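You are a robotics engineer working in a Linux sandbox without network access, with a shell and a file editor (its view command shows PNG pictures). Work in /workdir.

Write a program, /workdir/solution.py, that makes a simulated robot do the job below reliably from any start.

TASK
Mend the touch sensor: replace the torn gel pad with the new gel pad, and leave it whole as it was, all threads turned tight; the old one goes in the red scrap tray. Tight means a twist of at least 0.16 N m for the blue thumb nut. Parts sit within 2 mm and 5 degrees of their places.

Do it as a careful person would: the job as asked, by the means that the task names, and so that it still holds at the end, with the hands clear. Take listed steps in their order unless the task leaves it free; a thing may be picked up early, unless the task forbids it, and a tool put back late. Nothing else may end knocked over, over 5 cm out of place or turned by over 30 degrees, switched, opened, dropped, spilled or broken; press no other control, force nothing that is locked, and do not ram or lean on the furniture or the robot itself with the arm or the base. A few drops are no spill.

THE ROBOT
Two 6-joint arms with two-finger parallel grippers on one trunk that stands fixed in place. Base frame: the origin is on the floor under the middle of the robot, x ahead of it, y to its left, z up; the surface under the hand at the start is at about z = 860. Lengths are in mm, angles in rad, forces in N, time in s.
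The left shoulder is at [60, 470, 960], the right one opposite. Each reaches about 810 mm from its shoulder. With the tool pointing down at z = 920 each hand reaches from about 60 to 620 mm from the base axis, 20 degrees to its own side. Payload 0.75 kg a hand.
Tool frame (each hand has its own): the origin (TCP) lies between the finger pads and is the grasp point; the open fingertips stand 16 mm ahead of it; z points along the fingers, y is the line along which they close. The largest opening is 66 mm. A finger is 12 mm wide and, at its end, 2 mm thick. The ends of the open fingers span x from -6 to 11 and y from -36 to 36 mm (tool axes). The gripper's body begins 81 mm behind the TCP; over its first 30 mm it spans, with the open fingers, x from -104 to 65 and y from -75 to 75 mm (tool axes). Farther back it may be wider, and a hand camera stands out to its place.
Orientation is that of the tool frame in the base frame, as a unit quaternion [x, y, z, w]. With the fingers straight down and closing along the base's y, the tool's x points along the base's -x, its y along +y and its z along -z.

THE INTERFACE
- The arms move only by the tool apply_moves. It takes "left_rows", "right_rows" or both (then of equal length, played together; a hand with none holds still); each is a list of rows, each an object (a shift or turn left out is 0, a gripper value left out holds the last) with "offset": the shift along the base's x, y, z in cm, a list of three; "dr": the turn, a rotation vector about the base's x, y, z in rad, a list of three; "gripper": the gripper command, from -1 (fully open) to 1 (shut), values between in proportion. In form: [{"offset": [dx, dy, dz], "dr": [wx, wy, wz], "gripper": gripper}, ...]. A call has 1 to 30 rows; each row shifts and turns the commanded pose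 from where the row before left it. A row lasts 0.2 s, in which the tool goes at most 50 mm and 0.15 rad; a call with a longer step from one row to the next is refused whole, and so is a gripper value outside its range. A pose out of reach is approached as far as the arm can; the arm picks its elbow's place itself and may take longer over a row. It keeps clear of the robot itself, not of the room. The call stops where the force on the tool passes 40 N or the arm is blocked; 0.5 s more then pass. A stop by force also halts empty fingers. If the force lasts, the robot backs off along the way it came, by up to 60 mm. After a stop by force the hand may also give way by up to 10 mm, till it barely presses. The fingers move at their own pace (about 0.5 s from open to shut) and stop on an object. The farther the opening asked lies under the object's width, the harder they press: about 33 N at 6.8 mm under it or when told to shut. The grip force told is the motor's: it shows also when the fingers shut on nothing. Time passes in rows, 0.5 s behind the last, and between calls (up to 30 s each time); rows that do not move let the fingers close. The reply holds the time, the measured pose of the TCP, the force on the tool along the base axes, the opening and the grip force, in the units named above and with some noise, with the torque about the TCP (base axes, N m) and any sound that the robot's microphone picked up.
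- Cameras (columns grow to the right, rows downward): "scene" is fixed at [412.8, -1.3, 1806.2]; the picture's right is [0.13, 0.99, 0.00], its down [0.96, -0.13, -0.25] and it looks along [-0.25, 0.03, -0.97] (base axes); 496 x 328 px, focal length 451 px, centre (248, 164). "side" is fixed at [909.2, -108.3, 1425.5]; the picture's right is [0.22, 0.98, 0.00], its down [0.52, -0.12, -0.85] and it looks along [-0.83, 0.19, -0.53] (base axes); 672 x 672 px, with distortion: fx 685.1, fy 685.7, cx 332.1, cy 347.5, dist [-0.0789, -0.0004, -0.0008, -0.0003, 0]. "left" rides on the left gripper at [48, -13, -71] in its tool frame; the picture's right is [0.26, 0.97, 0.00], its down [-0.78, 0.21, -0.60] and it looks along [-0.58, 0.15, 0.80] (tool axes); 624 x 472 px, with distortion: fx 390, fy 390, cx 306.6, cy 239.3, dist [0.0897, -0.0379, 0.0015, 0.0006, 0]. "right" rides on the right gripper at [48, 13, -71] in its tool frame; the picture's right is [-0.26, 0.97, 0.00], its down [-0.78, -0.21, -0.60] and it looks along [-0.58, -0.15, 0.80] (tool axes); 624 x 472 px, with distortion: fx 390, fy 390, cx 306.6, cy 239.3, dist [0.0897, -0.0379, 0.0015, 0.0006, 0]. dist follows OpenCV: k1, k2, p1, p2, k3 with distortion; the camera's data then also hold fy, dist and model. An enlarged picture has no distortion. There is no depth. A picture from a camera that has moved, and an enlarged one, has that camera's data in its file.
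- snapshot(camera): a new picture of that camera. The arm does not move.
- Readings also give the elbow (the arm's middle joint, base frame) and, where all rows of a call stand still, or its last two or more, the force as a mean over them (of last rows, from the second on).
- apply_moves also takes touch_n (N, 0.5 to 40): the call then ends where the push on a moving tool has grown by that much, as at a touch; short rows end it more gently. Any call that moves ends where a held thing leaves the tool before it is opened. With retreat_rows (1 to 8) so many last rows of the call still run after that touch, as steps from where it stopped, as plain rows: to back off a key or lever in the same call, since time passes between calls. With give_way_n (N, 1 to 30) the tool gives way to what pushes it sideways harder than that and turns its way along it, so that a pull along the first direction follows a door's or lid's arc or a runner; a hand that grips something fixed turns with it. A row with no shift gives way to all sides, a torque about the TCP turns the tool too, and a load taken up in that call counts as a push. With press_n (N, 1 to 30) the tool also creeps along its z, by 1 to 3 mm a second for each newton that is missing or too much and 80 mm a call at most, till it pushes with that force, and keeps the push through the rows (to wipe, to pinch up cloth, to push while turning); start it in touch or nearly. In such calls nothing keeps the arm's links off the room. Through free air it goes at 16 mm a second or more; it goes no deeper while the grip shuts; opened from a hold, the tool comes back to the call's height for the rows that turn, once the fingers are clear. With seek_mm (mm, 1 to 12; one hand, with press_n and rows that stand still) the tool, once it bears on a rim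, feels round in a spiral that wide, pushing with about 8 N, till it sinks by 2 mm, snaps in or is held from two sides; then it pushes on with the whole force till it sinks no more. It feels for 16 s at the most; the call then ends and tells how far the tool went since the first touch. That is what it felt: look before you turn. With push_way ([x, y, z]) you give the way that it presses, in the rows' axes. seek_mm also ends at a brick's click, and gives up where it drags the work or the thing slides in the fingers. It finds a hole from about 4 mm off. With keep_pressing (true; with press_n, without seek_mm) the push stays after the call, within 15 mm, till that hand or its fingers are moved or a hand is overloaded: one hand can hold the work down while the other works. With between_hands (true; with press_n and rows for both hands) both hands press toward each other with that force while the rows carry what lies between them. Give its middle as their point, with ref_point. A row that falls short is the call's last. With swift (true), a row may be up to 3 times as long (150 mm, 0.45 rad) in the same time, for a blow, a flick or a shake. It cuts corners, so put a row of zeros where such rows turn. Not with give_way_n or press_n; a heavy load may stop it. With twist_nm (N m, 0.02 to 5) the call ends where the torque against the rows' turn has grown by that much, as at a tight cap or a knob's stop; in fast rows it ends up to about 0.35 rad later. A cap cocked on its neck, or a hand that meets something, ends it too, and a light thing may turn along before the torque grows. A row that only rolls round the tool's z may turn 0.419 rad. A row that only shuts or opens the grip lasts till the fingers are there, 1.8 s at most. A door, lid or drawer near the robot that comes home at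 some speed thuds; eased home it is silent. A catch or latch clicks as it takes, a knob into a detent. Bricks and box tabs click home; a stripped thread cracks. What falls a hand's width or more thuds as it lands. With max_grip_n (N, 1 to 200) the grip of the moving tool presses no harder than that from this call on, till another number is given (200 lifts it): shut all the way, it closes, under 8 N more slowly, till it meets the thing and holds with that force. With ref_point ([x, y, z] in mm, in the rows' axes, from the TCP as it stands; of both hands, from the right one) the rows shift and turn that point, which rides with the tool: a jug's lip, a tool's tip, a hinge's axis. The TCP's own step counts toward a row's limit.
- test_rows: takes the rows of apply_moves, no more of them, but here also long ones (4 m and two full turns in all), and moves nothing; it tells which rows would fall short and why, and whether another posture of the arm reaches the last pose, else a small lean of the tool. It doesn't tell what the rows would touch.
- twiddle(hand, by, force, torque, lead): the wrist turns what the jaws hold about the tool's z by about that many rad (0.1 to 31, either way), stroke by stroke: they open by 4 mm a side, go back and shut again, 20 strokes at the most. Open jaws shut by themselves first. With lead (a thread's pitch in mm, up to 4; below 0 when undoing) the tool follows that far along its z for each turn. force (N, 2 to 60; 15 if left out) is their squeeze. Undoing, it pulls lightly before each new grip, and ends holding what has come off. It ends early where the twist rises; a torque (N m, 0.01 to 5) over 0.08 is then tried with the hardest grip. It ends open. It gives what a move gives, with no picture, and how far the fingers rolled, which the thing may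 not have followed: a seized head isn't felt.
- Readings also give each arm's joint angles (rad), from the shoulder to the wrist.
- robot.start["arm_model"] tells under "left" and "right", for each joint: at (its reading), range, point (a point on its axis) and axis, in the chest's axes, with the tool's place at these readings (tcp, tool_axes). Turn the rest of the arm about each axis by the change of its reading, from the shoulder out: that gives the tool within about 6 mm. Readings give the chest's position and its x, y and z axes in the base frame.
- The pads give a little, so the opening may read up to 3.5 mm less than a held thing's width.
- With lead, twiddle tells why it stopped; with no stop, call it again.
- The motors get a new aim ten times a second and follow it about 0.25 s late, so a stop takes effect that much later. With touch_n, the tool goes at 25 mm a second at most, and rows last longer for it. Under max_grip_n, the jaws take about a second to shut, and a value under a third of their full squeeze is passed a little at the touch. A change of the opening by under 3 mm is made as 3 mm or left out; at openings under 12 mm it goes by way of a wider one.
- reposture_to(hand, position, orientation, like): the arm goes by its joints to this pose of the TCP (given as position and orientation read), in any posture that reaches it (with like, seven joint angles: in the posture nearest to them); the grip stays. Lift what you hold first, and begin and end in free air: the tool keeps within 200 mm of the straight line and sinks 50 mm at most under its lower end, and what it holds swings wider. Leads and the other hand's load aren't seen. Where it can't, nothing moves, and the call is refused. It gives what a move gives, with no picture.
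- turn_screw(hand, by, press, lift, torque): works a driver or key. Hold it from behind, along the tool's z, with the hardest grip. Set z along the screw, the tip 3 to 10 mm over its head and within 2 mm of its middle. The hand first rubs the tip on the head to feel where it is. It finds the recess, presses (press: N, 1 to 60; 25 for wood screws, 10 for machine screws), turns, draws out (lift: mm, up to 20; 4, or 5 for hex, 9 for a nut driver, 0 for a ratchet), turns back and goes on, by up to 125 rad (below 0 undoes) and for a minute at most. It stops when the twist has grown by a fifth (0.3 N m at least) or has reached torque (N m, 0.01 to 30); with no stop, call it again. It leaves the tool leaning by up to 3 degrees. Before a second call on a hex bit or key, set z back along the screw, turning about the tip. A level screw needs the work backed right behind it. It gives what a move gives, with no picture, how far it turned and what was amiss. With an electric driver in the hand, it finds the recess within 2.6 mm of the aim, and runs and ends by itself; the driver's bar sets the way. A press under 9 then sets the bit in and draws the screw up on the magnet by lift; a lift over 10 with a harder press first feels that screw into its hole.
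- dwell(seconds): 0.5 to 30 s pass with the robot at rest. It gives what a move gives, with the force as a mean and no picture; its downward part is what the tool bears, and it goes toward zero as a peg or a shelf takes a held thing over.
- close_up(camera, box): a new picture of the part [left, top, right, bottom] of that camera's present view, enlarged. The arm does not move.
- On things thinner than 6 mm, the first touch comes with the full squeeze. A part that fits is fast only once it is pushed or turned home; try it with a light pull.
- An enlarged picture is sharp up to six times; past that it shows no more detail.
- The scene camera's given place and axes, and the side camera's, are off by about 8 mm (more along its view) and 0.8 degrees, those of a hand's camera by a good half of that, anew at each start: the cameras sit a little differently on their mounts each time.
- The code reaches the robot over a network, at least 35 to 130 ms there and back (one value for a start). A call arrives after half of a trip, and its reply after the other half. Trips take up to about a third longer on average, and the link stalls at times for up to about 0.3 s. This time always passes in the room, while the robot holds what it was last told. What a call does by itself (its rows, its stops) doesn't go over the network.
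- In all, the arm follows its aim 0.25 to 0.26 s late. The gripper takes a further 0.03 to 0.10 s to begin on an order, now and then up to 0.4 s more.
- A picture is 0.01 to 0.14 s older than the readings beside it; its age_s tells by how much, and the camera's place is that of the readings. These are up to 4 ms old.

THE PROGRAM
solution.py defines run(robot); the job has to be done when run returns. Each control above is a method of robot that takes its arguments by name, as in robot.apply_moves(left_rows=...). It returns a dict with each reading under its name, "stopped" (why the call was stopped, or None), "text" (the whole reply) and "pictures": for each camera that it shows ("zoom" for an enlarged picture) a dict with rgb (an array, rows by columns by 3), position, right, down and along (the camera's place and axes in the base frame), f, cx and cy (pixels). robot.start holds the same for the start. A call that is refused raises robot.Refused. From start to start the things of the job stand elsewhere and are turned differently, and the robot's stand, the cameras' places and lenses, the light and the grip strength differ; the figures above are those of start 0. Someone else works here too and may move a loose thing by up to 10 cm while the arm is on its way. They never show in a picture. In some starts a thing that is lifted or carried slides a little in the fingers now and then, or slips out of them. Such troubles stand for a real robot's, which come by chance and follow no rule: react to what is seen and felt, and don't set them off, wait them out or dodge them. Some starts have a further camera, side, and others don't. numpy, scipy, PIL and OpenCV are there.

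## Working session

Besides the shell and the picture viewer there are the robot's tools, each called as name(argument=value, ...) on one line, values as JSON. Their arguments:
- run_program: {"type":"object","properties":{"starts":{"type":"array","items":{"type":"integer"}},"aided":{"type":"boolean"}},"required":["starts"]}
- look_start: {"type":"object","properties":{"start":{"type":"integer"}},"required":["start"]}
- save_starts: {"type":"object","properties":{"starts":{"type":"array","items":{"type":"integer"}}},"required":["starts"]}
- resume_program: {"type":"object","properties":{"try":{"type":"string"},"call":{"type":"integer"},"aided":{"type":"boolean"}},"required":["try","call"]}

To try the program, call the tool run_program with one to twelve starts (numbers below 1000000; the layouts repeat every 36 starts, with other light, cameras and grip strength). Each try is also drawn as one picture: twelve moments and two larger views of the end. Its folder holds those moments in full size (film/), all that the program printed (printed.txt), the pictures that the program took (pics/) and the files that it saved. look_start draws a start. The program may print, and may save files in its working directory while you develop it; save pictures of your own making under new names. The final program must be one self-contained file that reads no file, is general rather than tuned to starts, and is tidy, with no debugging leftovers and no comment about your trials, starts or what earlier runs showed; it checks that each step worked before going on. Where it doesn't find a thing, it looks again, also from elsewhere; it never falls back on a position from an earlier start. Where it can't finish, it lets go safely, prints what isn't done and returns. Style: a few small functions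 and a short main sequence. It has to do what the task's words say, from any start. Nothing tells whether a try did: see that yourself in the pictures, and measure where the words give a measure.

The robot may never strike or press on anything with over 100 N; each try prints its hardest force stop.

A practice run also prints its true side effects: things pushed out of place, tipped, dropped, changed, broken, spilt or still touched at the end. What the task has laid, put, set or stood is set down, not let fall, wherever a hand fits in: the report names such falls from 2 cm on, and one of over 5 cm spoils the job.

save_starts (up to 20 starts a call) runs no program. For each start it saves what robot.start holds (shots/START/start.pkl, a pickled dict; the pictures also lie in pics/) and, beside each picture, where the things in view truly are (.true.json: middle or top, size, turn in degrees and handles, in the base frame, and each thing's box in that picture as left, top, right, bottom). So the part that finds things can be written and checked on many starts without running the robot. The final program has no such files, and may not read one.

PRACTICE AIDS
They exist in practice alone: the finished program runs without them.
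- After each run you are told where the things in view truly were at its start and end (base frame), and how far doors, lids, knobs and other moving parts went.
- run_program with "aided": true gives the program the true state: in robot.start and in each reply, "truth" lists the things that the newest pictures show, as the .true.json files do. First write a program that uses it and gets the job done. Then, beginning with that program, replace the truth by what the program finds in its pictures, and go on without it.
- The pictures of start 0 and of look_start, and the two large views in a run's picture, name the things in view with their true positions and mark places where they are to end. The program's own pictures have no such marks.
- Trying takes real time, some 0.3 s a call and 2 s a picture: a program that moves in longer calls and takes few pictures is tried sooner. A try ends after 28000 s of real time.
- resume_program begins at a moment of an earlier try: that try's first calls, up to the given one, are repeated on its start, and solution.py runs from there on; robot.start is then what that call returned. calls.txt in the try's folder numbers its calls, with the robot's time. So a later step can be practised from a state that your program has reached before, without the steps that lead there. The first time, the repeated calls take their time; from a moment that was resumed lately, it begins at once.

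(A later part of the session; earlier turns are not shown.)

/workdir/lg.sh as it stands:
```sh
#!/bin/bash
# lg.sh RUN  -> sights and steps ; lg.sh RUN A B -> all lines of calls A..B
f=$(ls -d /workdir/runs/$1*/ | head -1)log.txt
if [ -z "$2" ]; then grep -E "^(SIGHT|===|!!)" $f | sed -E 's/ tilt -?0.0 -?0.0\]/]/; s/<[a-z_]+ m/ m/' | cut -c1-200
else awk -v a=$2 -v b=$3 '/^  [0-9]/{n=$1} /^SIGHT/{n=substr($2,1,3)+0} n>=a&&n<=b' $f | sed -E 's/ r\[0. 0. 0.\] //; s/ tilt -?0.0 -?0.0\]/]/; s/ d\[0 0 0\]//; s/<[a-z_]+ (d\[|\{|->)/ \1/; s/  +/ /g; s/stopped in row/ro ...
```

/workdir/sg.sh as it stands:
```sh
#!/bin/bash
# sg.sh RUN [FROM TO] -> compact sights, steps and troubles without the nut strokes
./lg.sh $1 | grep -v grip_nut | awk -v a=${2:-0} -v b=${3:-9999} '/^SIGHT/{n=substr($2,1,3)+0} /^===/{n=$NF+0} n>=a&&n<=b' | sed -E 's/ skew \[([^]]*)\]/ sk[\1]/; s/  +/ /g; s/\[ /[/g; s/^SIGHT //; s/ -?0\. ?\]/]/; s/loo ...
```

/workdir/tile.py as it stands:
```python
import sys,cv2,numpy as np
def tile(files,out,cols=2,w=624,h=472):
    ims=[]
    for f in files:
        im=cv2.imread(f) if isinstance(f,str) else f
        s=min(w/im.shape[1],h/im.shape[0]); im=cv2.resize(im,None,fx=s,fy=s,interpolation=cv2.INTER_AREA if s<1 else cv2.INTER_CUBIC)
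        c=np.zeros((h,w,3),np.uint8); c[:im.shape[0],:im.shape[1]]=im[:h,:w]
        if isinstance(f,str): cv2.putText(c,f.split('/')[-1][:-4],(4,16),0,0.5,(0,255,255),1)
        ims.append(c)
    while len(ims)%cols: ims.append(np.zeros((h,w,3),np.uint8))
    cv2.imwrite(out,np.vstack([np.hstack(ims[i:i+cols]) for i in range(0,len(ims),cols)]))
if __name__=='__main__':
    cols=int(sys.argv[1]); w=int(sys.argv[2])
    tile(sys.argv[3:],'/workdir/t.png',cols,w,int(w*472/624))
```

run_program(starts=[73,74,77,79,84,86,91,92,96,99,100,106])

```text
start 73: the program ran to its end; ended at 518 s after 422 calls; force stops 0; side effects: none; picture: runs/026_start73/film.png
truly, at the start (base frame, mm): sensor body middle [371.0, 105.0, 900.0], turned -125.0 degrees; gel pad middle [336.0, 316.0, 873.0], turned -151.0 degrees; bezel middle [371.0, 105.0, 930.0], turned -125.0 degrees; blue thumb nut middle [396.0, 140.0, 940.0], turned -125.0 degrees; blue thumb nut middle [346.0, 70.0, 940.0], turned -125.0 degrees; torn gel pad middle [371.0, 105.0, 923.0], turned -125.0 degrees; red scrap tray top [390.0, -60.0, 864.0], turned -56.0 degrees; scrap tray middle [390.0, -60.0, 873.0], turned -56.0 degrees; ink pad middle [590.0, 290.0, 866.0], turned -94.0 degrees; kitchen scale tare button middle [557.0, -92.0, 879.0], slid to -0.0 (shut 0.0, open 2.0); rubber stamp middle [590.0, 150.0, 899.0], turned -82.0 degrees; stapler arm middle [601.0, 480.0, 901.0], turned to -0.0 degrees (shut 0.0, open 9.0); kitchen scale middle [645.0, -40.0, 869.0], turned -92.0 degrees; stapler middle [600.0, 480.0, 876.0], turned -15.0 degrees
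truly, at the end (base frame, mm): sensor body middle [369.0, 104.0, 900.0], turned -125.0 degrees; gel pad middle [369.0, 105.0, 923.0], turned -125.0 degrees; bezel middle [370.0, 105.0, 930.0], turned -125.0 degrees; blue thumb nut middle [333.0, 184.0, 866.0], turned -157.0 degrees; blue thumb nut middle [343.0, 94.0, 940.0], turned 78.0 degrees; torn gel pad middle [390.0, -51.0, 877.0], turned -58.0 degrees; red scrap tray top [390.0, -60.0, 864.0], turned -56.0 degrees; spray trigger middle [543.0, -612.0, 1060.0], turned to -0.0 degrees (shut 0.0, open 17.0); spray head middle [543.0, -636.0, 988.0], turned -90.0 degrees; spray bottle middle [543.0, -650.0, 959.0], turned -90.0 degrees; stapler arm middle [601.0, 480.0, 901.0], turned to -0.0 degrees (shut 0.0, open 9.0); stapler middle [600.0, 480.0, 876.0], turned -15.0 degrees
truly, parts that move: kitchen scale tare button slides from 0 (shut) to 2 (open) mm: -0 at the start, -0 to -0 on the way, -0 at the end; stapler arm turns from 0 (shut) to 9 (open) degrees: -0 at the start, -0 to -0 on the way, -0 at the end; spray trigger turns from 0 (shut) to 17 (open) degrees: -0 at the start, -0 to -0 on the way, -0 at the end
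Trouble: the left hand stopped in row 1 (left hand): the held thing left the tool; the commanded pose is now the measured one
Trouble: the nut is not where it was
Trouble: the nut is not where it was
Trouble: the nut is not where it was
Trouble: the nut is not where it was
Trouble: the nut is not where it was
Not done: put the first nut on

start 74: the program ran to its end; ended at 887 s after 727 calls; force stops 0; side effects: none; picture: runs/026_start74/film.png
truly, at the start (base frame, mm): sensor body middle [439.0, 78.0, 900.0], turned -123.0 degrees; gel pad middle [367.0, 224.0, 873.0], turned 34.0 degrees; bezel middle [439.0, 78.0, 930.0], turned -123.0 degrees; blue thumb nut middle [462.0, 113.0, 940.0], turned -123.0 degrees; blue thumb nut middle [415.0, 42.0, 940.0], turned -123.0 degrees; torn gel pad middle [439.0, 78.0, 923.0], turned -123.0 degrees; red scrap tray top [342.0, -103.0, 864.0], turned -96.0 degrees; scrap tray middle [342.0, -103.0, 873.0], turned -96.0 degrees; kitchen scale tare button middle [557.0, -42.0, 879.0], slid to -0.0 (shut 0.0, open 2.0); rubber stamp middle [590.0, 200.0, 899.0], turned -82.0 degrees; ink pad middle [590.0, 340.0, 866.0], turned -94.0 degrees; kitchen scale middle [645.0, 10.0, 869.0], turned -92.0 degrees
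truly, at the end (base frame, mm): sensor body middle [428.0, 96.0, 900.0], turned -129.0 degrees; gel pad middle [428.0, 96.0, 923.0], turned 51.0 degrees; bezel middle [428.0, 96.0, 930.0], turned -129.0 degrees; blue thumb nut middle [455.0, 129.0, 940.0], turned 153.0 degrees; blue thumb nut middle [401.0, 62.0, 940.0], turned 136.0 degrees; torn gel pad middle [337.0, -95.0, 877.0], turned -61.0 degrees; red scrap tray top [342.0, -103.0, 864.0], turned -96.0 degrees; spray trigger middle [543.0, -562.0, 1060.0], turned to -0.0 degrees (shut 0.0, open 17.0); spray head middle [543.0, -586.0, 988.0], turned -90.0 degrees; spray bottle middle [543.0, -600.0, 959.0], turned -90.0 degrees; stapler arm middle [601.0, 530.0, 901.0], turned to -0.0 degrees (shut 0.0, open 9.0); ink pad middle [590.0, 340.0, 866.0], turned -94.0 degrees
truly, parts that move: kitchen scale tare button slides from 0 (shut) to 2 (open) mm: -0 at the start, -0 to -0 on the way, -0 at the end; stapler arm turns from 0 (shut) to 9 (open) degrees: -0 at the start, -0 to -0 on the way, -0 at the end; spray trigger turns from 0 (shut) to 17 (open) degrees: -0 at the start, -0 to -0 on the way, -0 at the end
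LOOSEN 1 -0.04 0.00 -0.02 -0.11 -0.23 -0.24 -0.15 grip 33.0 turns [-0.41, -0.12]
The sensor is mended.

start 77: the program ran to its end; ended at 999 s after 780 calls; force stops 0; side effects: none; picture: runs/026_start77/film.png
truly, at the start (base frame, mm): sensor body middle [415.0, 199.0, 900.0], turned -156.0 degrees; gel pad middle [514.0, 328.0, 873.0], turned 86.0 degrees; bezel middle [415.0, 199.0, 930.0], turned -156.0 degrees; blue thumb nut middle [454.0, 216.0, 940.0], turned -156.0 degrees; blue thumb nut middle [375.0, 182.0, 940.0], turned -156.0 degrees; torn gel pad middle [415.0, 199.0, 923.0], turned -156.0 degrees; red scrap tray top [504.0, -31.0, 864.0], turned -74.0 degrees; spray trigger middle [593.0, -612.0, 1060.0], turned to -0.0 degrees (shut 0.0, open 17.0); spray head middle [593.0, -636.0, 988.0], turned -90.0 degrees; spray bottle middle [593.0, -650.0, 959.0], turned -90.0 degrees
truly, at the end (base frame, mm): sensor body middle [413.0, 198.0, 900.0], turned -156.0 degrees; gel pad middle [413.0, 198.0, 923.0], turned 24.0 degrees; bezel middle [413.0, 197.0, 930.0], turned -156.0 degrees; blue thumb nut middle [453.0, 216.0, 940.0], turned 144.0 degrees; blue thumb nut middle [374.0, 181.0, 940.0], turned 95.0 degrees; torn gel pad middle [501.0, -36.0, 877.0], turned -130.0 degrees; red scrap tray top [504.0, -31.0, 864.0], turned -74.0 degrees; spray trigger middle [593.0, -612.0, 1060.0], turned to -0.0 degrees (shut 0.0, open 17.0); spray head middle [593.0, -636.0, 988.0], turned -90.0 degrees; spray bottle middle [593.0, -650.0, 959.0], turned -90.0 degrees
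truly, parts that move: spray trigger turns from 0 (shut) to 17 (open) degrees: -0 at the start, -0 to -0 on the way, -0 at the end; stapler arm turns from 0 (shut) to 9 (open) degrees: -0 at the start, -0 to -0 on the way, -0 at the end; kitchen scale tare button slides from 0 (shut) to 2 (open) mm: -0 at the start, -0 to -0 on the way, -0 at the end; print key slides from 0 (shut) to 2 (open) mm: -0 at the start, -0 to -0 on the way, -0 at the end; label printer switch turns from -10 (shut) to 10 (open) degrees: -10 at the start, -10 to -10 on the way, -10 at the end
LOOSEN 0 -0.14 -0.44 -0.43 -0.43 -0.35 -0.35 -0.34 grip 33.0 turns [-0.43, -0.73]
The sensor is mended.

start 79: the program ran to its end; ended at 868 s after 713 calls; force stops 0; side effects: none; picture: runs/026_start79/film.png
truly, at the start (base frame, mm): sensor body middle [389.0, 27.0, 900.0], turned -67.0 degrees; gel pad middle [412.0, 151.0, 873.0], turned 51.0 degrees; bezel middle [389.0, 27.0, 930.0], turned -67.0 degrees; blue thumb nut middle [372.0, 67.0, 940.0], turned -67.0 degrees; blue thumb nut middle [406.0, -12.0, 940.0], turned -67.0 degrees; torn gel pad middle [389.0, 27.0, 923.0], turned -67.0 degrees; red scrap tray top [294.0, -190.0, 864.0], turned -92.0 degrees; scrap tray middle [294.0, -190.0, 873.0], turned -92.0 degrees; kitchen scale tare button middle [507.0, -142.0, 879.0], slid to -0.0 (shut 0.0, open 2.0); rubber stamp middle [540.0, 100.0, 899.0], turned -82.0 degrees; ink pad middle [540.0, 240.0, 866.0], turned -94.0 degrees; kitchen scale middle [595.0, -90.0, 869.0], turned -92.0 degrees
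truly, at the end (base frame, mm): sensor body middle [331.0, 86.0, 900.0], turned -63.0 degrees; gel pad middle [331.0, 86.0, 923.0], turned 117.0 degrees; bezel middle [331.0, 86.0, 930.0], turned -63.0 degrees; blue thumb nut middle [311.0, 124.0, 946.0], turned 80.0 degrees; blue thumb nut middle [350.0, 47.0, 945.0], turned 121.0 degrees; torn gel pad middle [292.0, -188.0, 877.0], turned -132.0 degrees; red scrap tray top [294.0, -190.0, 864.0], turned -92.0 degrees; spray trigger middle [493.0, -662.0, 1060.0], turned to -0.0 degrees (shut 0.0, open 17.0); spray head middle [493.0, -686.0, 988.0], turned -90.0 degrees; stapler arm middle [551.0, 430.0, 901.0], turned to -0.0 degrees (shut 0.0, open 9.0); spray bottle middle [493.0, -700.0, 959.0], turned -90.0 degrees; scrap tray middle [294.0, -190.0, 873.0], turned -92.0 degrees; stapler middle [550.0, 430.0, 876.0], turned -15.0 degrees; ink pad middle [540.0, 240.0, 866.0], turned -94.0 degrees
truly, parts that move: kitchen scale tare button slides from 0 (shut) to 2 (open) mm: -0 at the start, -0 to -0 on the way, -0 at the end; stapler arm turns from 0 (shut) to 9 (open) degrees: -0 at the start, -0 to -0 on the way, -0 at the end; top drawer cabinet drawer slides from 0 (shut) to 395 (open) mm: 0 at the start, 0 to 0 on the way, 0 at the end; print key slides from 0 (shut) to 2 (open) mm: -0 at the start, -0 to -0 on the way, -0 at the end; spray trigger turns from 0 (shut) to 17 (open) degrees: -0 at the start, -0 to -0 on the way, -0 at the end
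Trouble: the new pad is not where it was
Trouble: the bezel does not go in
Trouble: the bezel does not go in
Trouble: the nut has not caught the thread
Trouble: the nut is not seen in the fingers
Trouble: the nut is not where it was
Trouble: the nut is not where it was
Trouble: the nut is not where it was
Not done: put the second nut on

start 84: the program ran to its end; ended at 1003 s after 819 calls; force stops 0; side effects: none; picture: runs/026_start84/film.png
truly, at the start (base frame, mm): sensor body middle [447.0, 162.0, 900.0], turned -98.0 degrees; gel pad middle [393.0, 307.0, 873.0], turned 132.0 degrees; bezel middle [447.0, 162.0, 930.0], turned -98.0 degrees; blue thumb nut middle [454.0, 205.0, 940.0], turned -98.0 degrees; blue thumb nut middle [441.0, 120.0, 940.0], turned -98.0 degrees; torn gel pad middle [447.0, 162.0, 923.0], turned -98.0 degrees; red scrap tray top [492.0, 14.0, 864.0], turned -95.0 degrees; spray trigger middle [593.0, -562.0, 1060.0], turned to -0.0 degrees (shut 0.0, open 17.0); spray head middle [593.0, -586.0, 988.0], turned -90.0 degrees; spray bottle middle [593.0, -600.0, 959.0], turned -90.0 degrees; scrap tray middle [492.0, 14.0, 873.0], turned -95.0 degrees; rubber stamp middle [640.0, 200.0, 899.0], turned -82.0 degrees
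truly, at the end (base frame, mm): sensor body middle [436.0, 166.0, 900.0], turned -102.0 degrees; gel pad middle [436.0, 165.0, 923.0], turned 78.0 degrees; bezel middle [436.0, 165.0, 930.0], turned 78.0 degrees; blue thumb nut middle [445.0, 208.0, 940.0], turned -125.0 degrees; blue thumb nut middle [428.0, 124.0, 940.0], turned -130.0 degrees; torn gel pad middle [494.0, 20.0, 877.0], turned 38.0 degrees; red scrap tray top [492.0, 14.0, 864.0], turned -95.0 degrees; spray trigger middle [593.0, -562.0, 1060.0], turned to -0.0 degrees (shut 0.0, open 17.0); spray head middle [593.0, -586.0, 988.0], turned -90.0 degrees; spray bottle middle [593.0, -600.0, 959.0], turned -90.0 degrees
truly, parts that move: spray trigger turns from 0 (shut) to 17 (open) degrees: -0 at the start, -0 to -0 on the way, -0 at the end; kitchen scale tare button slides from 0 (shut) to 2 (open) mm: -0 at the start, -0 to -0 on the way, -0 at the end; stapler arm turns from 0 (shut) to 9 (open) degrees: -0 at the start, -0 to -0 on the way, -0 at the end; top drawer cabinet drawer slides from 0 (shut) to 395 (open) mm: 0 at the start, 0 to 0 on the way, 0 at the end
Trouble: the bezel is not where it was
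Trouble: the bezel does not go in
Trouble: the left hand stopped in row 4 (left hand): the held thing left the tool; the commanded pose is now the measured one
Trouble: the bezel does not go in
LOOSEN 1 -0.26 -0.18 -0.09 -0.09 0.08 0.00 -0.20 grip 32.6 turns [-0.2, -0.09]
The sensor is mended.

start 86: the program ran to its end; ended at 1054 s after 837 calls; force stops 0; side effects: none; picture: runs/026_start86/film.png
truly, at the start (base frame, mm): sensor body middle [408.0, -62.0, 900.0], turned -109.0 degrees; gel pad middle [437.0, 70.0, 873.0], turned -79.0 degrees; bezel middle [408.0, -62.0, 930.0], turned -109.0 degrees; blue thumb nut middle [422.0, -22.0, 940.0], turned -109.0 degrees; blue thumb nut middle [393.0, -103.0, 940.0], turned -109.0 degrees; torn gel pad middle [408.0, -62.0, 923.0], turned -109.0 degrees; red scrap tray top [431.0, -269.0, 864.0], turned -105.0 degrees; scrap tray middle [431.0, -269.0, 873.0], turned -105.0 degrees; kitchen scale tare button middle [607.0, -192.0, 879.0], slid to -0.0 (shut 0.0, open 2.0); rubber stamp middle [640.0, 50.0, 899.0], turned -82.0 degrees; ink pad middle [640.0, 190.0, 866.0], turned -94.0 degrees
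truly, at the end (base frame, mm): sensor body middle [401.0, -80.0, 900.0], turned -106.0 degrees; gel pad middle [401.0, -80.0, 923.0], turned -106.0 degrees; bezel middle [401.0, -80.0, 930.0], turned -105.0 degrees; blue thumb nut middle [413.0, -39.0, 940.0], turned -172.0 degrees; blue thumb nut middle [389.0, -121.0, 940.0], turned 68.0 degrees; torn gel pad middle [431.0, -270.0, 877.0], turned -149.0 degrees; red scrap tray top [431.0, -269.0, 864.0], turned -105.0 degrees; scrap tray middle [431.0, -269.0, 873.0], turned -105.0 degrees
truly, parts that move: kitchen scale tare button slides from 0 (shut) to 2 (open) mm: -0 at the start, -0 to -0 on the way, -0 at the end; stapler arm turns from 0 (shut) to 9 (open) degrees: -0 at the start, -0 to -0 on the way, -0 at the end
Trouble: the nut is not where it was
Trouble: the nut has slid in the fingers
LOOSEN 1 -0.19 -0.13 -0.15 -0.12 -0.14 -0.16 -0.12 grip 32.8 turns [-0.34, -0.49]
The sensor is mended.

start 91: the program ran to its end; ended at 965 s after 742 calls; force stops 0; side effects: none; picture: runs/026_start91/film.png
truly, at the start (base frame, mm): sensor body middle [444.0, 167.0, 900.0], turned -127.0 degrees; gel pad middle [437.0, 386.0, 873.0], turned 81.0 degrees; bezel middle [444.0, 167.0, 930.0], turned -127.0 degrees; blue thumb nut middle [470.0, 201.0, 940.0], turned -127.0 degrees; blue thumb nut middle [419.0, 132.0, 940.0], turned -127.0 degrees; torn gel pad middle [444.0, 167.0, 923.0], turned -127.0 degrees; red scrap tray top [454.0, -57.0, 864.0], turned -115.0 degrees; scrap tray middle [454.0, -57.0, 873.0], turned -115.0 degrees; kitchen scale tare button middle [557.0, 8.0, 879.0], slid to -0.0 (shut 0.0, open 2.0); rubber stamp middle [590.0, 250.0, 899.0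], turned -82.0 degrees; ink pad middle [590.0, 390.0, 866.0], turned -94.0 degrees; kitchen scale middle [645.0, 60.0, 869.0], turned -92.0 degrees
truly, at the end (base frame, mm): sensor body middle [442.0, 169.0, 900.0], turned -128.0 degrees; gel pad middle [442.0, 169.0, 923.0], turned 52.0 degrees; bezel middle [442.0, 168.0, 930.0], turned -128.0 degrees; blue thumb nut middle [468.0, 203.0, 940.0], turned 176.0 degrees; blue thumb nut middle [416.0, 135.0, 940.0], turned 143.0 degrees; torn gel pad middle [451.0, -54.0, 877.0], turned 135.0 degrees; red scrap tray top [454.0, -57.0, 864.0], turned -115.0 degrees; spray trigger middle [543.0, -512.0, 1060.0], turned to -0.0 degrees (shut 0.0, open 17.0); spray head middle [543.0, -536.0, 988.0], turned -90.0 degrees; spray bottle middle [543.0, -550.0, 959.0], turned -90.0 degrees; stapler arm middle [601.0, 580.0, 901.0], turned to -0.0 degrees (shut 0.0, open 9.0); ink pad middle [590.0, 390.0, 866.0], turned -94.0 degrees
truly, parts that move: kitchen scale tare button slides from 0 (shut) to 2 (open) mm: -0 at the start, -0 to -0 on the way, -0 at the end; stapler arm turns from 0 (shut) to 9 (open) degrees: -0 at the start, -0 to -0 on the way, -0 at the end; print key slides from 0 (shut) to 2 (open) mm: -0 at the start, -0 to -0 on the way, -0 at the end; top drawer cabinet drawer slides from 0 (shut) to 395 (open) mm: 0 at the start, 0 to 0 on the way, 0 at the end; spray trigger turns from 0 (shut) to 17 (open) degrees: -0 at the start, -0 to -0 on the way, -0 at the end
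Trouble: the torn pad is not where it was
Trouble: the torn pad is not where it was
Trouble: the nut has slid in the fingers
LOOSEN 0 -0.17 -0.10 0.06 -0.05 -0.16 -0.36 -0.37 grip 32.7 turns [-0.22, -0.27]
The sensor is mended.

start 92: the program ran to its end; ended at 453 s after 356 calls; force stops 0; side effects: none; picture: runs/026_start92/film.png
truly, at the start (base frame, mm): sensor body middle [464.0, 72.0, 900.0], turned -83.0 degrees; gel pad middle [451.0, 188.0, 873.0], turned -122.0 degrees; bezel middle [464.0, 72.0, 930.0], turned -83.0 degrees; blue thumb nut middle [459.0, 115.0, 940.0], turned -83.0 degrees; blue thumb nut middle [470.0, 30.0, 940.0], turned -83.0 degrees; torn gel pad middle [464.0, 72.0, 923.0], turned -83.0 degrees; red scrap tray top [436.0, -105.0, 864.0], turned -70.0 degrees; scrap tray middle [436.0, -105.0, 873.0], turned -70.0 degrees; kitchen scale tare button middle [607.0, -142.0, 879.0], slid to -0.0 (shut 0.0, open 2.0); rubber stamp middle [640.0, 100.0, 899.0], turned -82.0 degrees; ink pad middle [640.0, 240.0, 866.0], turned -94.0 degrees
truly, at the end (base frame, mm): sensor body middle [353.0, 104.0, 900.0], turned -80.0 degrees; gel pad middle [447.0, 195.0, 873.0], turned -131.0 degrees; bezel middle [500.0, 255.0, 864.0], turned -25.0 degrees; blue thumb nut middle [367.0, 280.0, 866.0], turned -80.0 degrees; blue thumb nut middle [403.0, 244.0, 866.0], turned -82.0 degrees; torn gel pad middle [418.0, 329.0, 873.0], turned -134.0 degrees; red scrap tray top [436.0, -105.0, 864.0], turned -70.0 degrees; spray head middle [593.0, -686.0, 988.0], turned -90.0 degrees
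truly, parts that move: kitchen scale tare button slides from 0 (shut) to 2 (open) mm: -0 at the start, -0 to -0 on the way, -0 at the end; stapler arm turns from 0 (shut) to 9 (open) degrees: -0 at the start, -0 to -0 on the way, -0 at the end
Trouble: something is in the way of the left hand
Trouble: something is in the way of the left hand
Trouble: something is in the way of the left hand
Trouble: something is in the way of the left hand
Trouble: something is in the way of the left hand
Not done: put the torn pad in the tray

start 96: the program ran to its end; ended at 534 s after 404 calls; force stops 0; side effects: none; picture: runs/026_start96/film.png
truly, at the start (base frame, mm): sensor body middle [440.0, 165.0, 900.0], turned -15.0 degrees; gel pad middle [417.0, 297.0, 873.0], turned -41.0 degrees; bezel middle [440.0, 165.0, 930.0], turned -15.0 degrees; blue thumb nut middle [398.0, 177.0, 940.0], turned -15.0 degrees; blue thumb nut middle [482.0, 154.0, 940.0], turned -15.0 degrees; torn gel pad middle [440.0, 165.0, 923.0], turned -15.0 degrees; red scrap tray top [469.0, -5.0, 864.0], turned -64.0 degrees; scrap tray middle [469.0, -5.0, 873.0], turned -64.0 degrees; kitchen scale tare button middle [607.0, 8.0, 879.0], slid to -0.0 (shut 0.0, open 2.0); rubber stamp middle [640.0, 250.0, 899.0], turned -82.0 degrees
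truly, at the end (base frame, mm): sensor body middle [442.0, 166.0, 900.0], turned -15.0 degrees; gel pad middle [442.0, 166.0, 923.0], turned -15.0 degrees; bezel middle [461.0, 223.0, 874.0], turned -15.0 degrees; blue thumb nut middle [369.0, 323.0, 866.0], turned -93.0 degrees; blue thumb nut middle [478.0, 275.0, 866.0], turned -47.0 degrees; torn gel pad middle [464.0, 2.0, 877.0], turned -50.0 degrees; red scrap tray top [469.0, -5.0, 864.0], turned -64.0 degrees; spray trigger middle [593.0, -512.0, 1060.0], turned to -0.0 degrees (shut 0.0, open 17.0); spray head middle [593.0, -536.0, 988.0], turned -90.0 degrees; spray bottle middle [593.0, -550.0, 959.0], turned -90.0 degrees
truly, parts that move: kitchen scale tare button slides from 0 (shut) to 2 (open) mm: -0 at the start, -0 to -0 on the way, -0 at the end; stapler arm turns from 0 (shut) to 9 (open) degrees: -0 at the start, -0 to -0 on the way, -0 at the end; top drawer cabinet drawer slides from 0 (shut) to 395 (open) mm: 0 at the start, 0 to 0 on the way, 0 at the end; spray trigger turns from 0 (shut) to 17 (open) degrees: -0 at the start, -0 to -0 on the way, -0 at the end
Trouble: the left hand stopped in row 3 (left hand): the held thing left the tool; the commanded pose is now the measured one
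Trouble: the bezel is not where it was
Trouble: the bezel is not where it was
Trouble: the bezel is not where it was
Trouble: the bezel is not where it was
Not done: put the bezel on

start 99: the program ran to its end; ended at 422 s after 319 calls; force stops 0; side effects: none; picture: runs/026_start99/film.png
truly, at the start (base frame, mm): sensor body middle [294.0, 16.0, 900.0], turned -92.0 degrees; gel pad middle [414.0, 5.0, 873.0], turned 108.0 degrees; bezel middle [294.0, 16.0, 930.0], turned -92.0 degrees; blue thumb nut middle [295.0, 59.0, 940.0], turned -92.0 degrees; blue thumb nut middle [292.0, -26.0, 940.0], turned -92.0 degrees; torn gel pad middle [294.0, 16.0, 923.0], turned -92.0 degrees; red scrap tray top [405.0, -147.0, 864.0], turned -92.0 degrees; scrap tray middle [405.0, -147.0, 873.0], turned -92.0 degrees; kitchen scale tare button middle [507.0, -142.0, 879.0], slid to -0.0 (shut 0.0, open 2.0); rubber stamp middle [540.0, 100.0, 899.0], turned -82.0 degrees; ink pad middle [540.0, 240.0, 866.0], turned -94.0 degrees; kitchen scale middle [595.0, -90.0, 869.0], turned -92.0 degrees; notepad middle [600.0, -320.0, 864.0], turned -87.0 degrees
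truly, at the end (base frame, mm): sensor body middle [277.0, 48.0, 900.0], turned -94.0 degrees; gel pad middle [414.0, 5.0, 873.0], turned 108.0 degrees; bezel middle [277.0, 49.0, 930.0], turned -94.0 degrees; blue thumb nut middle [392.0, 37.0, 866.0], turned -61.0 degrees; blue thumb nut middle [384.0, 142.0, 866.0], turned -114.0 degrees; torn gel pad middle [277.0, 48.0, 923.0], turned -94.0 degrees; red scrap tray top [405.0, -147.0, 864.0], turned -92.0 degrees; stapler arm middle [551.0, 430.0, 901.0], turned to -0.0 degrees (shut 0.0, open 9.0); spray bottle middle [493.0, -700.0, 959.0], turned -90.0 degrees; stapler middle [550.0, 430.0, 876.0], turned -15.0 degrees; scrap tray middle [405.0, -147.0, 873.0], turned -92.0 degrees; ink pad middle [540.0, 240.0, 866.0], turned -94.0 degrees
truly, parts that move: kitchen scale tare button slides from 0 (shut) to 2 (open) mm: -0 at the start, -0 to -0 on the way, -0 at the end; stapler arm turns from 0 (shut) to 9 (open) degrees: -0 at the start, -0 to -0 on the way, -0 at the end
Trouble: the nut is still on its thread
Trouble: the fingers missed the nut
Trouble: the fingers missed the nut
Trouble: the fingers missed the nut
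Trouble: the fingers missed the nut
Not done: undo the second nut

start 100: the program ran to its end; ended at 945 s after 732 calls; force stops 0; side effects: none; picture: runs/026_start100/film.png
truly, at the start (base frame, mm): sensor body middle [296.0, -25.0, 900.0], turned -82.0 degrees; gel pad middle [333.0, 239.0, 873.0], turned -76.0 degrees; bezel middle [296.0, -25.0, 930.0], turned -82.0 degrees; blue thumb nut middle [290.0, 17.0, 940.0], turned -82.0 degrees; blue thumb nut middle [302.0, -68.0, 940.0], turned -82.0 degrees; torn gel pad middle [296.0, -25.0, 923.0], turned -82.0 degrees; red scrap tray top [338.0, -198.0, 864.0], turned 100.0 degrees; scrap tray middle [338.0, -198.0, 873.0], turned 100.0 degrees; kitchen scale tare button middle [507.0, -192.0, 879.0], slid to -0.0 (shut 0.0, open 2.0); rubber stamp middle [540.0, 50.0, 899.0], turned -82.0 degrees; ink pad middle [540.0, 190.0, 866.0], turned -94.0 degrees; kitchen scale middle [595.0, -140.0, 869.0], turned -92.0 degrees; stapler arm middle [551.0, 380.0, 901.0], turned to -0.0 degrees (shut 0.0, open 9.0)
truly, at the end (base frame, mm): sensor body middle [283.0, -31.0, 900.0], turned -70.0 degrees; gel pad middle [283.0, -31.0, 923.0], turned 110.0 degrees; bezel middle [284.0, -30.0, 930.0], turned -70.0 degrees; blue thumb nut middle [268.0, 9.0, 940.0], turned -17.0 degrees; blue thumb nut middle [298.0, -71.0, 940.0], turned -24.0 degrees; torn gel pad middle [339.0, -191.0, 877.0], turned -133.0 degrees; red scrap tray top [338.0, -198.0, 864.0], turned 100.0 degrees; spray head middle [493.0, -736.0, 988.0], turned -90.0 degrees; scrap tray middle [338.0, -198.0, 873.0], turned 100.0 degrees; stapler arm middle [551.0, 380.0, 901.0], turned to -0.0 degrees (shut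 0.0, open 9.0); spray bottle middle [493.0, -750.0, 959.0], turned -90.0 degrees; stapler middle [550.0, 380.0, 876.0], turned -15.0 degrees; notepad middle [600.0, -370.0, 864.0], turned -87.0 degrees; kitchen scale tare button middle [507.0, -192.0, 879.0], slid to -0.0 (shut 0.0, open 2.0)
truly, parts that move: kitchen scale tare button slides from 0 (shut) to 2 (open) mm: -0 at the start, -0 to -0 on the way, -0 at the end; stapler arm turns from 0 (shut) to 9 (open) degrees: -0 at the start, -0 to -0 on the way, -0 at the end
Trouble: the new pad is not where it was
Trouble: the new pad is not where it was
LOOSEN 1 -0.24 -0.10 -0.08 -0.07 0.10 -0.04 -0.17 grip 32.8 turns [-0.21, -0.22]
The sensor is mended.

start 106: the program ran to its end; ended at 695 s after 512 calls; force stops 0; side effects: none; picture: runs/026_start106/film.png
truly, at the start (base frame, mm): sensor body middle [313.0, 227.0, 900.0], turned -114.0 degrees; gel pad middle [427.0, -46.0, 873.0], turned -49.0 degrees; bezel middle [313.0, 227.0, 930.0], turned -114.0 degrees; blue thumb nut middle [331.0, 266.0, 940.0], turned -114.0 degrees; blue thumb nut middle [295.0, 188.0, 940.0], turned -114.0 degrees; torn gel pad middle [313.0, 227.0, 923.0], turned -114.0 degrees; red scrap tray top [311.0, -14.0, 864.0], turned 74.0 degrees; spray trigger middle [493.0, -612.0, 1060.0], turned to -0.0 degrees (shut 0.0, open 17.0); spray head middle [493.0, -636.0, 988.0], turned -90.0 degrees; spray bottle middle [493.0, -650.0, 959.0], turned -90.0 degrees; stapler arm middle [551.0, 480.0, 901.0], turned to -0.0 degrees (shut 0.0, open 9.0); ink pad middle [540.0, 290.0, 866.0], turned -94.0 degrees; stapler middle [550.0, 480.0, 876.0], turned -15.0 degrees; rubber stamp middle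 [540.0, 150.0, 899.0], turned -82.0 degrees
truly, at the end (base frame, mm): sensor body middle [313.0, 226.0, 900.0], turned -115.0 degrees; gel pad middle [422.0, -58.0, 873.0], turned 80.0 degrees; bezel middle [438.0, 90.0, 864.0], turned -89.0 degrees; blue thumb nut middle [356.0, 110.0, 866.0], turned -144.0 degrees; blue thumb nut middle [405.0, 169.0, 866.0], turned -139.0 degrees; torn gel pad middle [307.0, -13.0, 877.0], turned -61.0 degrees; red scrap tray top [311.0, -14.0, 864.0], turned 74.0 degrees; spray trigger middle [493.0, -612.0, 1060.0], turned to -0.0 degrees (shut 0.0, open 17.0); spray head middle [493.0, -636.0, 988.0], turned -90.0 degrees; spray bottle middle [493.0, -650.0, 959.0], turned -90.0 degrees; stapler arm middle [551.0, 480.0, 901.0], turned to -0.0 degrees (shut 0.0, open 9.0); stapler middle [550.0, 480.0, 876.0], turned -15.0 degrees; ink pad middle [540.0, 290.0, 866.0], turned -94.0 degrees
truly, parts that move: spray trigger turns from 0 (shut) to 17 (open) degrees: -0 at the start, -0 to -0 on the way, -0 at the end; stapler arm turns from 0 (shut) to 9 (open) degrees: -0 at the start, -0 to -0 on the way, -0 at the end; kitchen scale tare button slides from 0 (shut) to 2 (open) mm: -0 at the start, -0 to -0 on the way, -0 at the end; top drawer cabinet drawer slides from 0 (shut) to 395 (open) mm: 0 at the start, 0 to 0 on the way, 0 at the end
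Trouble: something is in the way of the new pad
Trouble: the new pad has slid in the fingers
Trouble: the new pad has slid in the fingers
Trouble: the new pad is not where it was
Trouble: the new pad has slid in the fingers
Not done: fit the new pad
```

```bash
cd /workdir && ./sg.sh 026_start73 375 999 | cut -c1-150; ./lg.sh 026_start73 388 400 170 | grep -v SIGHT | tail -12;  ./sg.sh 026_start96 365 999 | cut -c1-150
```

```text
381_sensor fit<attempt m [0.85] [373.9 111.6 -0.3 yaw 56.3] moved [-0.1 2.1 -0.2] sk[0.6 -1.6]
381_seat bezel m 0.85 0.81 off [-0. -0. -0.3] tilt [0.2 -0.6]
=== STEP 7 put the first nut on (call 381)
385_nut look<rr m [0.25] [390.5 155.1 0.0 yaw -39.4] moved [0. 0.] sk[0.6 -1.6 0. ]
!! Trouble: the nut is not where it was
394_nut look<rr m [0.32] [336.9 109.1 0.0 yaw 5.6] moved [0. 0.] sk[0.6 -1.6 0. ]
!! Trouble: the nut is not where it was
402_nut look<rr m [0.36] [336.9 109.1 0.0 yaw 5.6] moved [0. 0.] sk[0.6 -1.6 0. ]
!! Trouble: the nut is not where it was
410_nut look<rr m [0.38] [336.9 109.1 0.0 yaw 5.6] moved [0. 0.] sk[0.6 -1.6 0. ]
!! Trouble: the nut is not where it was
418_nut look<rr m [0.38] [336.9 109.1 0.0 yaw 5.6] moved [0. 0.] sk[0.6 -1.6 0. ]
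!! Trouble: the nut is not where it was
!! Not done: put the first nut on
=== END (call 422)
 388 t468 l roll<travel d[0. 0. 0.] r[ 2.5 -0.9 88.9] -> p[406.5 174.7 134.5] z[-2. 2.2] q0.00 f[ 1.7 -0.5 -0.8] tz0.00 w65.9 g0.1 
 389 t472 l move<travel d[-146.6 295.4 119.5] r[ 0.1 0. 40.4] -> p[261.4 467.8 262.1] z[-2.2 0.8] q0.02 f[ 1. -0.5 -1.4] tz-0.03 w65.9 g0.1 
 391 t472 l jaws<reach_round -> p[261.1 467.9 262.3] z[-2.3 0.8] q0.02 f[-0.2 -0.3 -1.3] tz-0.03 w65.9 g0.0 
 392 t474 l roll<travel d[0. 0. 0.] r[ -1. -0.3 -34.5] -> p[260.4 468.7 263.4] z[-1.8 0.4] q-0.59 f[1.6 0.2 1.5] tz0.05 w65.9 g0.0 
 393 t477 l move<travel d[ 74. -334.7 -128.4] r[ 0. 0. -49.8] -> p[333.2 136.7 131.8] z[-1. 1.5] q-0.58 f[-3.6 4.1 -1.4] tz-0.01 w65.9 g0.1 
!! Trouble: the nut is not where it was
 397 t483 l move<travel d[-73.4 333.6 122.1] r[ 1.1 -0.1 84.3] -> p[261.8 467.2 253.9] z[-2.5 0.7] q0.02 f[ 0.3 -0.2 -2.2] tz-0.03 w65.9 g0.0 
 399 t484 l jaws<reach_round -> p[261.7 467.2 254.2] z[-2.5 0.8] q0.02 f[ 0.1 0.4 -2.6] tz0.00 w65.9 g0.0 
 400 t485 l roll<travel d[0. 0. 0.] r[ -1. -0.3 -34.6] -> p[261.5 468.2 255.1] z[-2.1 0.4] q-0.58 f[ 2. -0.4 -0.3] tz0.02 w65.9 g0.0 
366_bezel rr<take m [0.22] [481.5 288.0 -3.6 yaw -14.1] moved [0. 0.] sk[26.6 4. 0.4]
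!! Trouble: the bezel is not where it was
373_bezel look<rr m [0.95] [482.8 290.1 -18.8 yaw -13.6] moved [1.3 2.1 -15.3] sk[27.2 2.2 0.8]
377_bezel rr<take m [0.22] [482.8 290.1 -18.8 yaw -13.6] moved [0. 0.] sk[27.2 2.2 0.8]
!! Trouble: the bezel is not where it was
385_bezel look<rr m [0.94] [482.5 286.6 -21.8 yaw -13.6] moved [-0.3 -3.5 -3. ] sk[27.5 1.8 0.9]
389_bezel rr<take m [0.32] [482.5 286.6 -21.8 yaw -13.6] moved [0. 0.] sk[27.5 1.8 0.9]
!! Trouble: the bezel is not where it was
396_bezel look<rr m [0.94] [480.9 284.6 -20.9 yaw -13.5] moved [-1.6 -2.1 0.9] sk[27.5 2.3 0.8]
400_bezel rr<take m [0.24] [480.9 284.6 -20.9 yaw -13.5] moved [0. 0.] sk[27.5 2.3 0.8]
!! Trouble: the bezel is not where it was
!! Not done: put the bezel on
=== END (call 403)
```

```bash
cd /workdir && ls runs/026_start73/*.jpg | tail -6; ls runs/026_start96/*.jpg | tail -4; ls runs/026_start73/pics | tail -5; ls runs/026_start96/pics | tail -3
```

```text
runs/026_start73/381_sensor.jpg
runs/026_start73/385_nut.jpg
runs/026_start73/394_nut.jpg
runs/026_start73/402_nut.jpg
runs/026_start73/410_nut.jpg
runs/026_start73/418_nut.jpg
runs/026_start96/385_bezel.jpg
runs/026_start96/389_bezel.jpg
runs/026_start96/396_bezel.jpg
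runs/026_start96/400_bezel.jpg
458_scene.png
462_left.json
462_left.png
466_scene.json
466_scene.png
441_left.png
446_left.json
446_left.png
```

```bash
cd /workdir && ./sg.sh 026_start73 0 300 | grep -B2 -A4 Trouble | cut -c1-150 | head -20; grep -h -B3 -A3 "left the tool" runs/026_start{73,84,96}/log.txt | grep -v "^!!" | cut -c1-260 | grep -v SIGHT; python3 tile.py 3 520 runs/026_start73/{385_nut,394_nut}.jpg runs/026_start96/{385_bezel,389_bezel}.jpg $(ls runs/026_start86/*nut.jpg | sed -n 3,4p)
```

```text
=== STEP 1 undo the first nut (call 7)
009_sensor look<pull_near m [0.93] [373.8 111.7 -1.0 yaw 56.2] moved [-0.1 -0.4 0.2] sk[0.9 -2.6]
!! Trouble: the left hand stopped in row 1 (left hand): the held thing left the tool; the commanded pose is now the measured one
=== STEP 2 undo the second nut (call 113)
115_sensor look<pull_near m [0.87] [371.8 109.1 0.1 yaw 56.7] moved [-2.8 -1.5 0.7] sk[0.5 -2.8]
227_nut set_down<park m [0.87] [335.8 190.0 -0.1 yaw -41.8] moved [3.7 -1.7 0.1] sk[1.3 -2.3]
=== STEP 3 take the bezel off (call 227)
  102 t130 l roll<stroke<undo d[0. 0. 0.] r[ 10.3  -5.3 289.1]  -> p[346.1  69.9  85.5] z[-2.3  1.2] q2.51 f[-1.1 -1.1  0.4] tz-0.04 w19.4 g33.5 
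  103 t131 l jaws<shut_on<comes_off d[0 0 0] r[0. 0. 0.] {'max_grip_n': 2} -> p[345.9  70.1  85.6] z[-2.4  1.4] q2.52 f[ 0.4 -5.   1. ] tz0.00 w20.0 g3.4 
  104 t134 l comes_off<undo<attempt d[ 0.  0. 25.] r[0. 0. 0.]  -> p[349.9  75.9 103.1] z[-2.9  2.5] q2.52 f[-2.4  2.9 -2.1] tz0.00 w20.2 g2.2 
  105 t135 l jaws<shut_on<comes_off d[0 0 0] r[0. 0. 0.] {'max_grip_n': 200} -> p[350.1  75.9 102.2] z[-2.9  2.5] q2.52 f[ 3.3 -4.1  1.4] tz0.02 w0.0 g24.7 stopped in row 1 (left hand): the held thing left the tool; the commanded pose is now the measured one
  107 t137 l jaws<open_up<recover d[0 0 0] r[0. 0. 0.] {'max_grip_n': 200} -> p[349.9  75.5 101.9] z[-2.8  2.2] q2.52 f[-1.6  0.7  0.3] tz0.00 w13.0 g0.1 
  108 t139 l open_up<recover<attempt d[ 0.5 -0.7 35. ] r[0. 0. 0.]  -> p[350.1  75.3 139.1] z[-2.7  2.2] q2.52 f[-3.7  5.5 -2.4] tz0.03 w13.0 g0.2 
  109 t140 l jaws<open_up<recover d[0 0 0] r[0. 0. 0.]  -> p[350.1  74.8 139.5] z[-2.8  1.9] q2.52 f[ 0.5 -0.2 -0.1] tz0.00 w65.4 g0.1 
--
  410 t499 l reach_round<take<fetch d[0. 0. 2.] r[0. 0. 0.]  -> p[379.6 335.5   2.4] z[ 3.2 -0.6] q-0.78 f[0.6 0.2 0.6] tz0.01 w57.1 g0.1 
  411 t500 l jaws<shut_on<lift d[0 0 0] r[0. 0. 0.] {'max_grip_n': 200} -> p[379.5 335.5   2.3] z[ 3.2 -0.6] q-0.77 f[ 2.4 -0.8  2.7] tz0.00 w43.0 g32.8 
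  412 t502 l lift<take<fetch d[ 0.  0. 35.] r[0. 0. 0.]  -> p[376.1 336.8  27. ] z[1.7 0.1] q-0.77 f[ 0.2 -0.5 -3.9] tz0.01 w43.0 g32.8 
  413 t504 l move<rise<travel d[  0.   0. 104.] r[0.3 1.  0.3]  -> p[378.3 336.3  85.3] z[1.  0.4] q-0.77 f[ 0.2  0.3 -1.4] tz0.02 w0.0 g23.6 stopped in row 4 (left hand): the held thing left the tool; the commanded pose is now the measured one
  415 t506 l jaws<open_up<recover d[0 0 0] r[0. 0. 0.] {'max_grip_n': 200} -> p[378.2 336.3  85.4] z[1.  0.4] q-0.77 f[ 0.4 -0.4  0.3] tz0.02 w13.0 g0.0 
  416 t507 l open_up<recover<attempt d[ 0.9 -1.1 35. ] r[0. 0. 0.]  -> p[379.  336.  112.6] z[0.1 0.8] q-0.77 f[ 0.8 -0.2 -2.3] tz0.01 w13.0 g0.1 
  417 t508 l jaws<open_up<recover d[0 0 0] r[0. 0. 0.]  -> p[379.3 335.1 113.5] z[0.2 0.7] q-0.77 f[ 1.7 -0.5 -2.2] tz0.00 w66.1 g0.0 
--
  550 t664 l touch_down<start_nut<attempt d[  0.    0.  -22.3] r[0. 0. 0.] {'touch_n': 5} -> p[433.3 113.2  83.6] z[ 2.2 -2.4] q0.67 f[-1.9  2.1 -3.3] tz-0.01 w19.8 g33.0 stopped in row 4 (left hand): the force on the tool changed by as much as was asked; the 
  551 t668 l roll<stroke<start_nut d[ 0.  0. -5.] r[   8.    -8.3 -201.2]  -> p[432.9 112.4  82.9] z[ 1.3 -0.9] q-2.84 f[ 4.7 -3.2  5.1] tz0.01 w19.8 g33.0 
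  552 t669 l jaws<shut_on<comes_off d[0 0 0] r[0. 0. 0.] {'max_grip_n': 2} -> p[432.9 113.   81.9] z[ 1.5 -0.8] q-2.84 f[ 0.9 -0.7  2.6] tz0.03 w20.5 g2.7 
  553 t672 l comes_off<start_nut<attempt d[ 0.  0. 25.] r[0. 0. 0.]  -> p[431.1 112.9 101.7] z[ 1.1 -0.4] q-2.85 f[-1.7  2.7 -1.1] tz0.00 w10.8 g0.1 stopped in row 9 (left hand): the held thing left the tool; the commanded pose is now the measured one
  554 t672 l jaws<open_up<comes_off d[0 0 0] r[0. 0. 0.] {'max_grip_n': 200} -> p[431.1 113.1 101.7] z[ 1.1 -0.4] q-2.85 f[-1.6  2.9 -0.6] tz-0.01 w23.8 g0.1 
  555 t674 l open_up<comes_off<start_nut d[ 0.6 -1.  35. ] r[0. 0. 0.]  -> p[432.  112.6 138.5] z[ 1.2 -0.5] q-2.85 f[-5.8  5.1 -2.9] tz0.02 w23.8 g0.1 
  556 t676 l jaws<open_up<comes_off d[0 0 0] r[0. 0. 0.]  -> p[432.1 112.5 138.7] z[ 1.2 -0.5] q-2.85 f[-2.6  3.1 -1.3] tz0.02 w66.1 g0.0 
--
  590 t709 l touch_down<start_nut<attempt d[  0.    0.  -22.7] r[0. 0. 0.] {'touch_n': 5} -> p[450.5 197.9  82.8] z[-1.2  0.3] q0.46 f[-1.8  0.6  1.3] tz0.03 w19.8 g33.0 stopped in row 4 (left hand): the force on the tool changed by as much as was asked; the c
  591 t713 l roll<stroke<start_nut d[ 0.  0. -5.] r[   1.4   -2.3 -189.6]  -> p[452.8 197.   82.4] z[ 1.1 -0.9] q-2.84 f[ 4.8 -3.   4.8] tz0.03 w19.6 g32.5 
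  592 t714 l jaws<shut_on<comes_off d[0 0 0] r[0. 0. 0.] {'max_grip_n': 2} -> p[452.7 197.   82.3] z[ 1.1 -0.9] q-2.85 f[ 4.5 -3.   5.2] tz0.01 w20.5 g5.0 
  593 t717 l comes_off<start_nut<attempt d[ 0.  0. 25.] r[0. 0. 0.]  -> p[448.8 196.3  97.2] z[-0.2 -0.4] q-2.85 f[ 0.2  0.5 -1.3] tz0.00 w9.4 g0.1 stopped in row 9 (left hand): the held thing left the tool; the commanded pose is now the measured one
  594 t718 l jaws<open_up<comes_off d[0 0 0] r[0. 0. 0.] {'max_grip_n': 200} -> p[448.8 196.4  97.3] z[-0.2 -0.4] q-2.84 f[-4.1  2.6 -1.2] tz0.03 w22.3 g0.1 
  595 t720 l open_up<comes_off<start_nut d[ 1.5 -0.2 35. ] r[0. 0. 0.]  -> p[449.5 196.2 129.4] z[-0.4 -0.2] q-2.84 f[-2.8  1.9 -2.5] tz0.02 w22.3 g0.0 
  596 t721 l jaws<open_up<comes_off d[0 0 0] r[0. 0. 0.]  -> p[449.6 196.3 129.7] z[-0.4 -0.2] q-2.84 f[-2.6  2.2 -1.8] tz0.03 w66.1 g0.1 
--
  346 t457 l move<travel<look_over d[ -54.5 -141.3  -11.2] r[ -1.   -2.7 -17.2]  -> p[480.4 183.2 135.2] z[-1.1  0.7] q-1.22 f[-5.7  3.6 -3.2] tz-0.02 w43.2 g32.7 
  348 t459 l roll<travel<offer d[0. 0. 0.] r[-0.7 -0.6 94.2]  -> p[483.6 183.9 135.8] z[-0.2  0.8] q0.42 f[ 3.  -1.8  1.5] tz-0.03 w43.2 g33.0 
  349 t461 l move<travel<offer d[-40.9 -18.9 -10.8] r[-0.3  1.5 -4.5]  -> p[442.6 163.2 116. ] z[-2.4  1.5] q0.42 f[-3.9  3.3 -1.7] tz0.04 w0.0 g24.9 stopped in row 3 (left hand): the held thing left the tool; the commanded pose is now the measured one
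  351 t463 l jaws<open_up<recover d[0 0 0] r[0. 0. 0.] {'max_grip_n': 200} -> p[442.2 163.6 116.3] z[-2.5  1.6] q0.42 f[-3.2  2.4 -1.6] tz-0.02 w13.0 g0.0 
  352 t465 l open_up<recover<attempt d[ 1.8 -0.9 34.9] r[0. 0. 0.]  -> p[443.8 162.1 152.5] z[-1.8  1.2] q0.42 f[-5.9  5.  -2.9] tz0.00 w13.0 g0.0 
  353 t466 l jaws<open_up<recover d[0 0 0] r[0. 0. 0.]  -> p[444.  162.1 153.1] z[-1.9  1.2] q0.42 f[-0.2  1.   0.3] tz-0.01 w66.0 g0.0 
```

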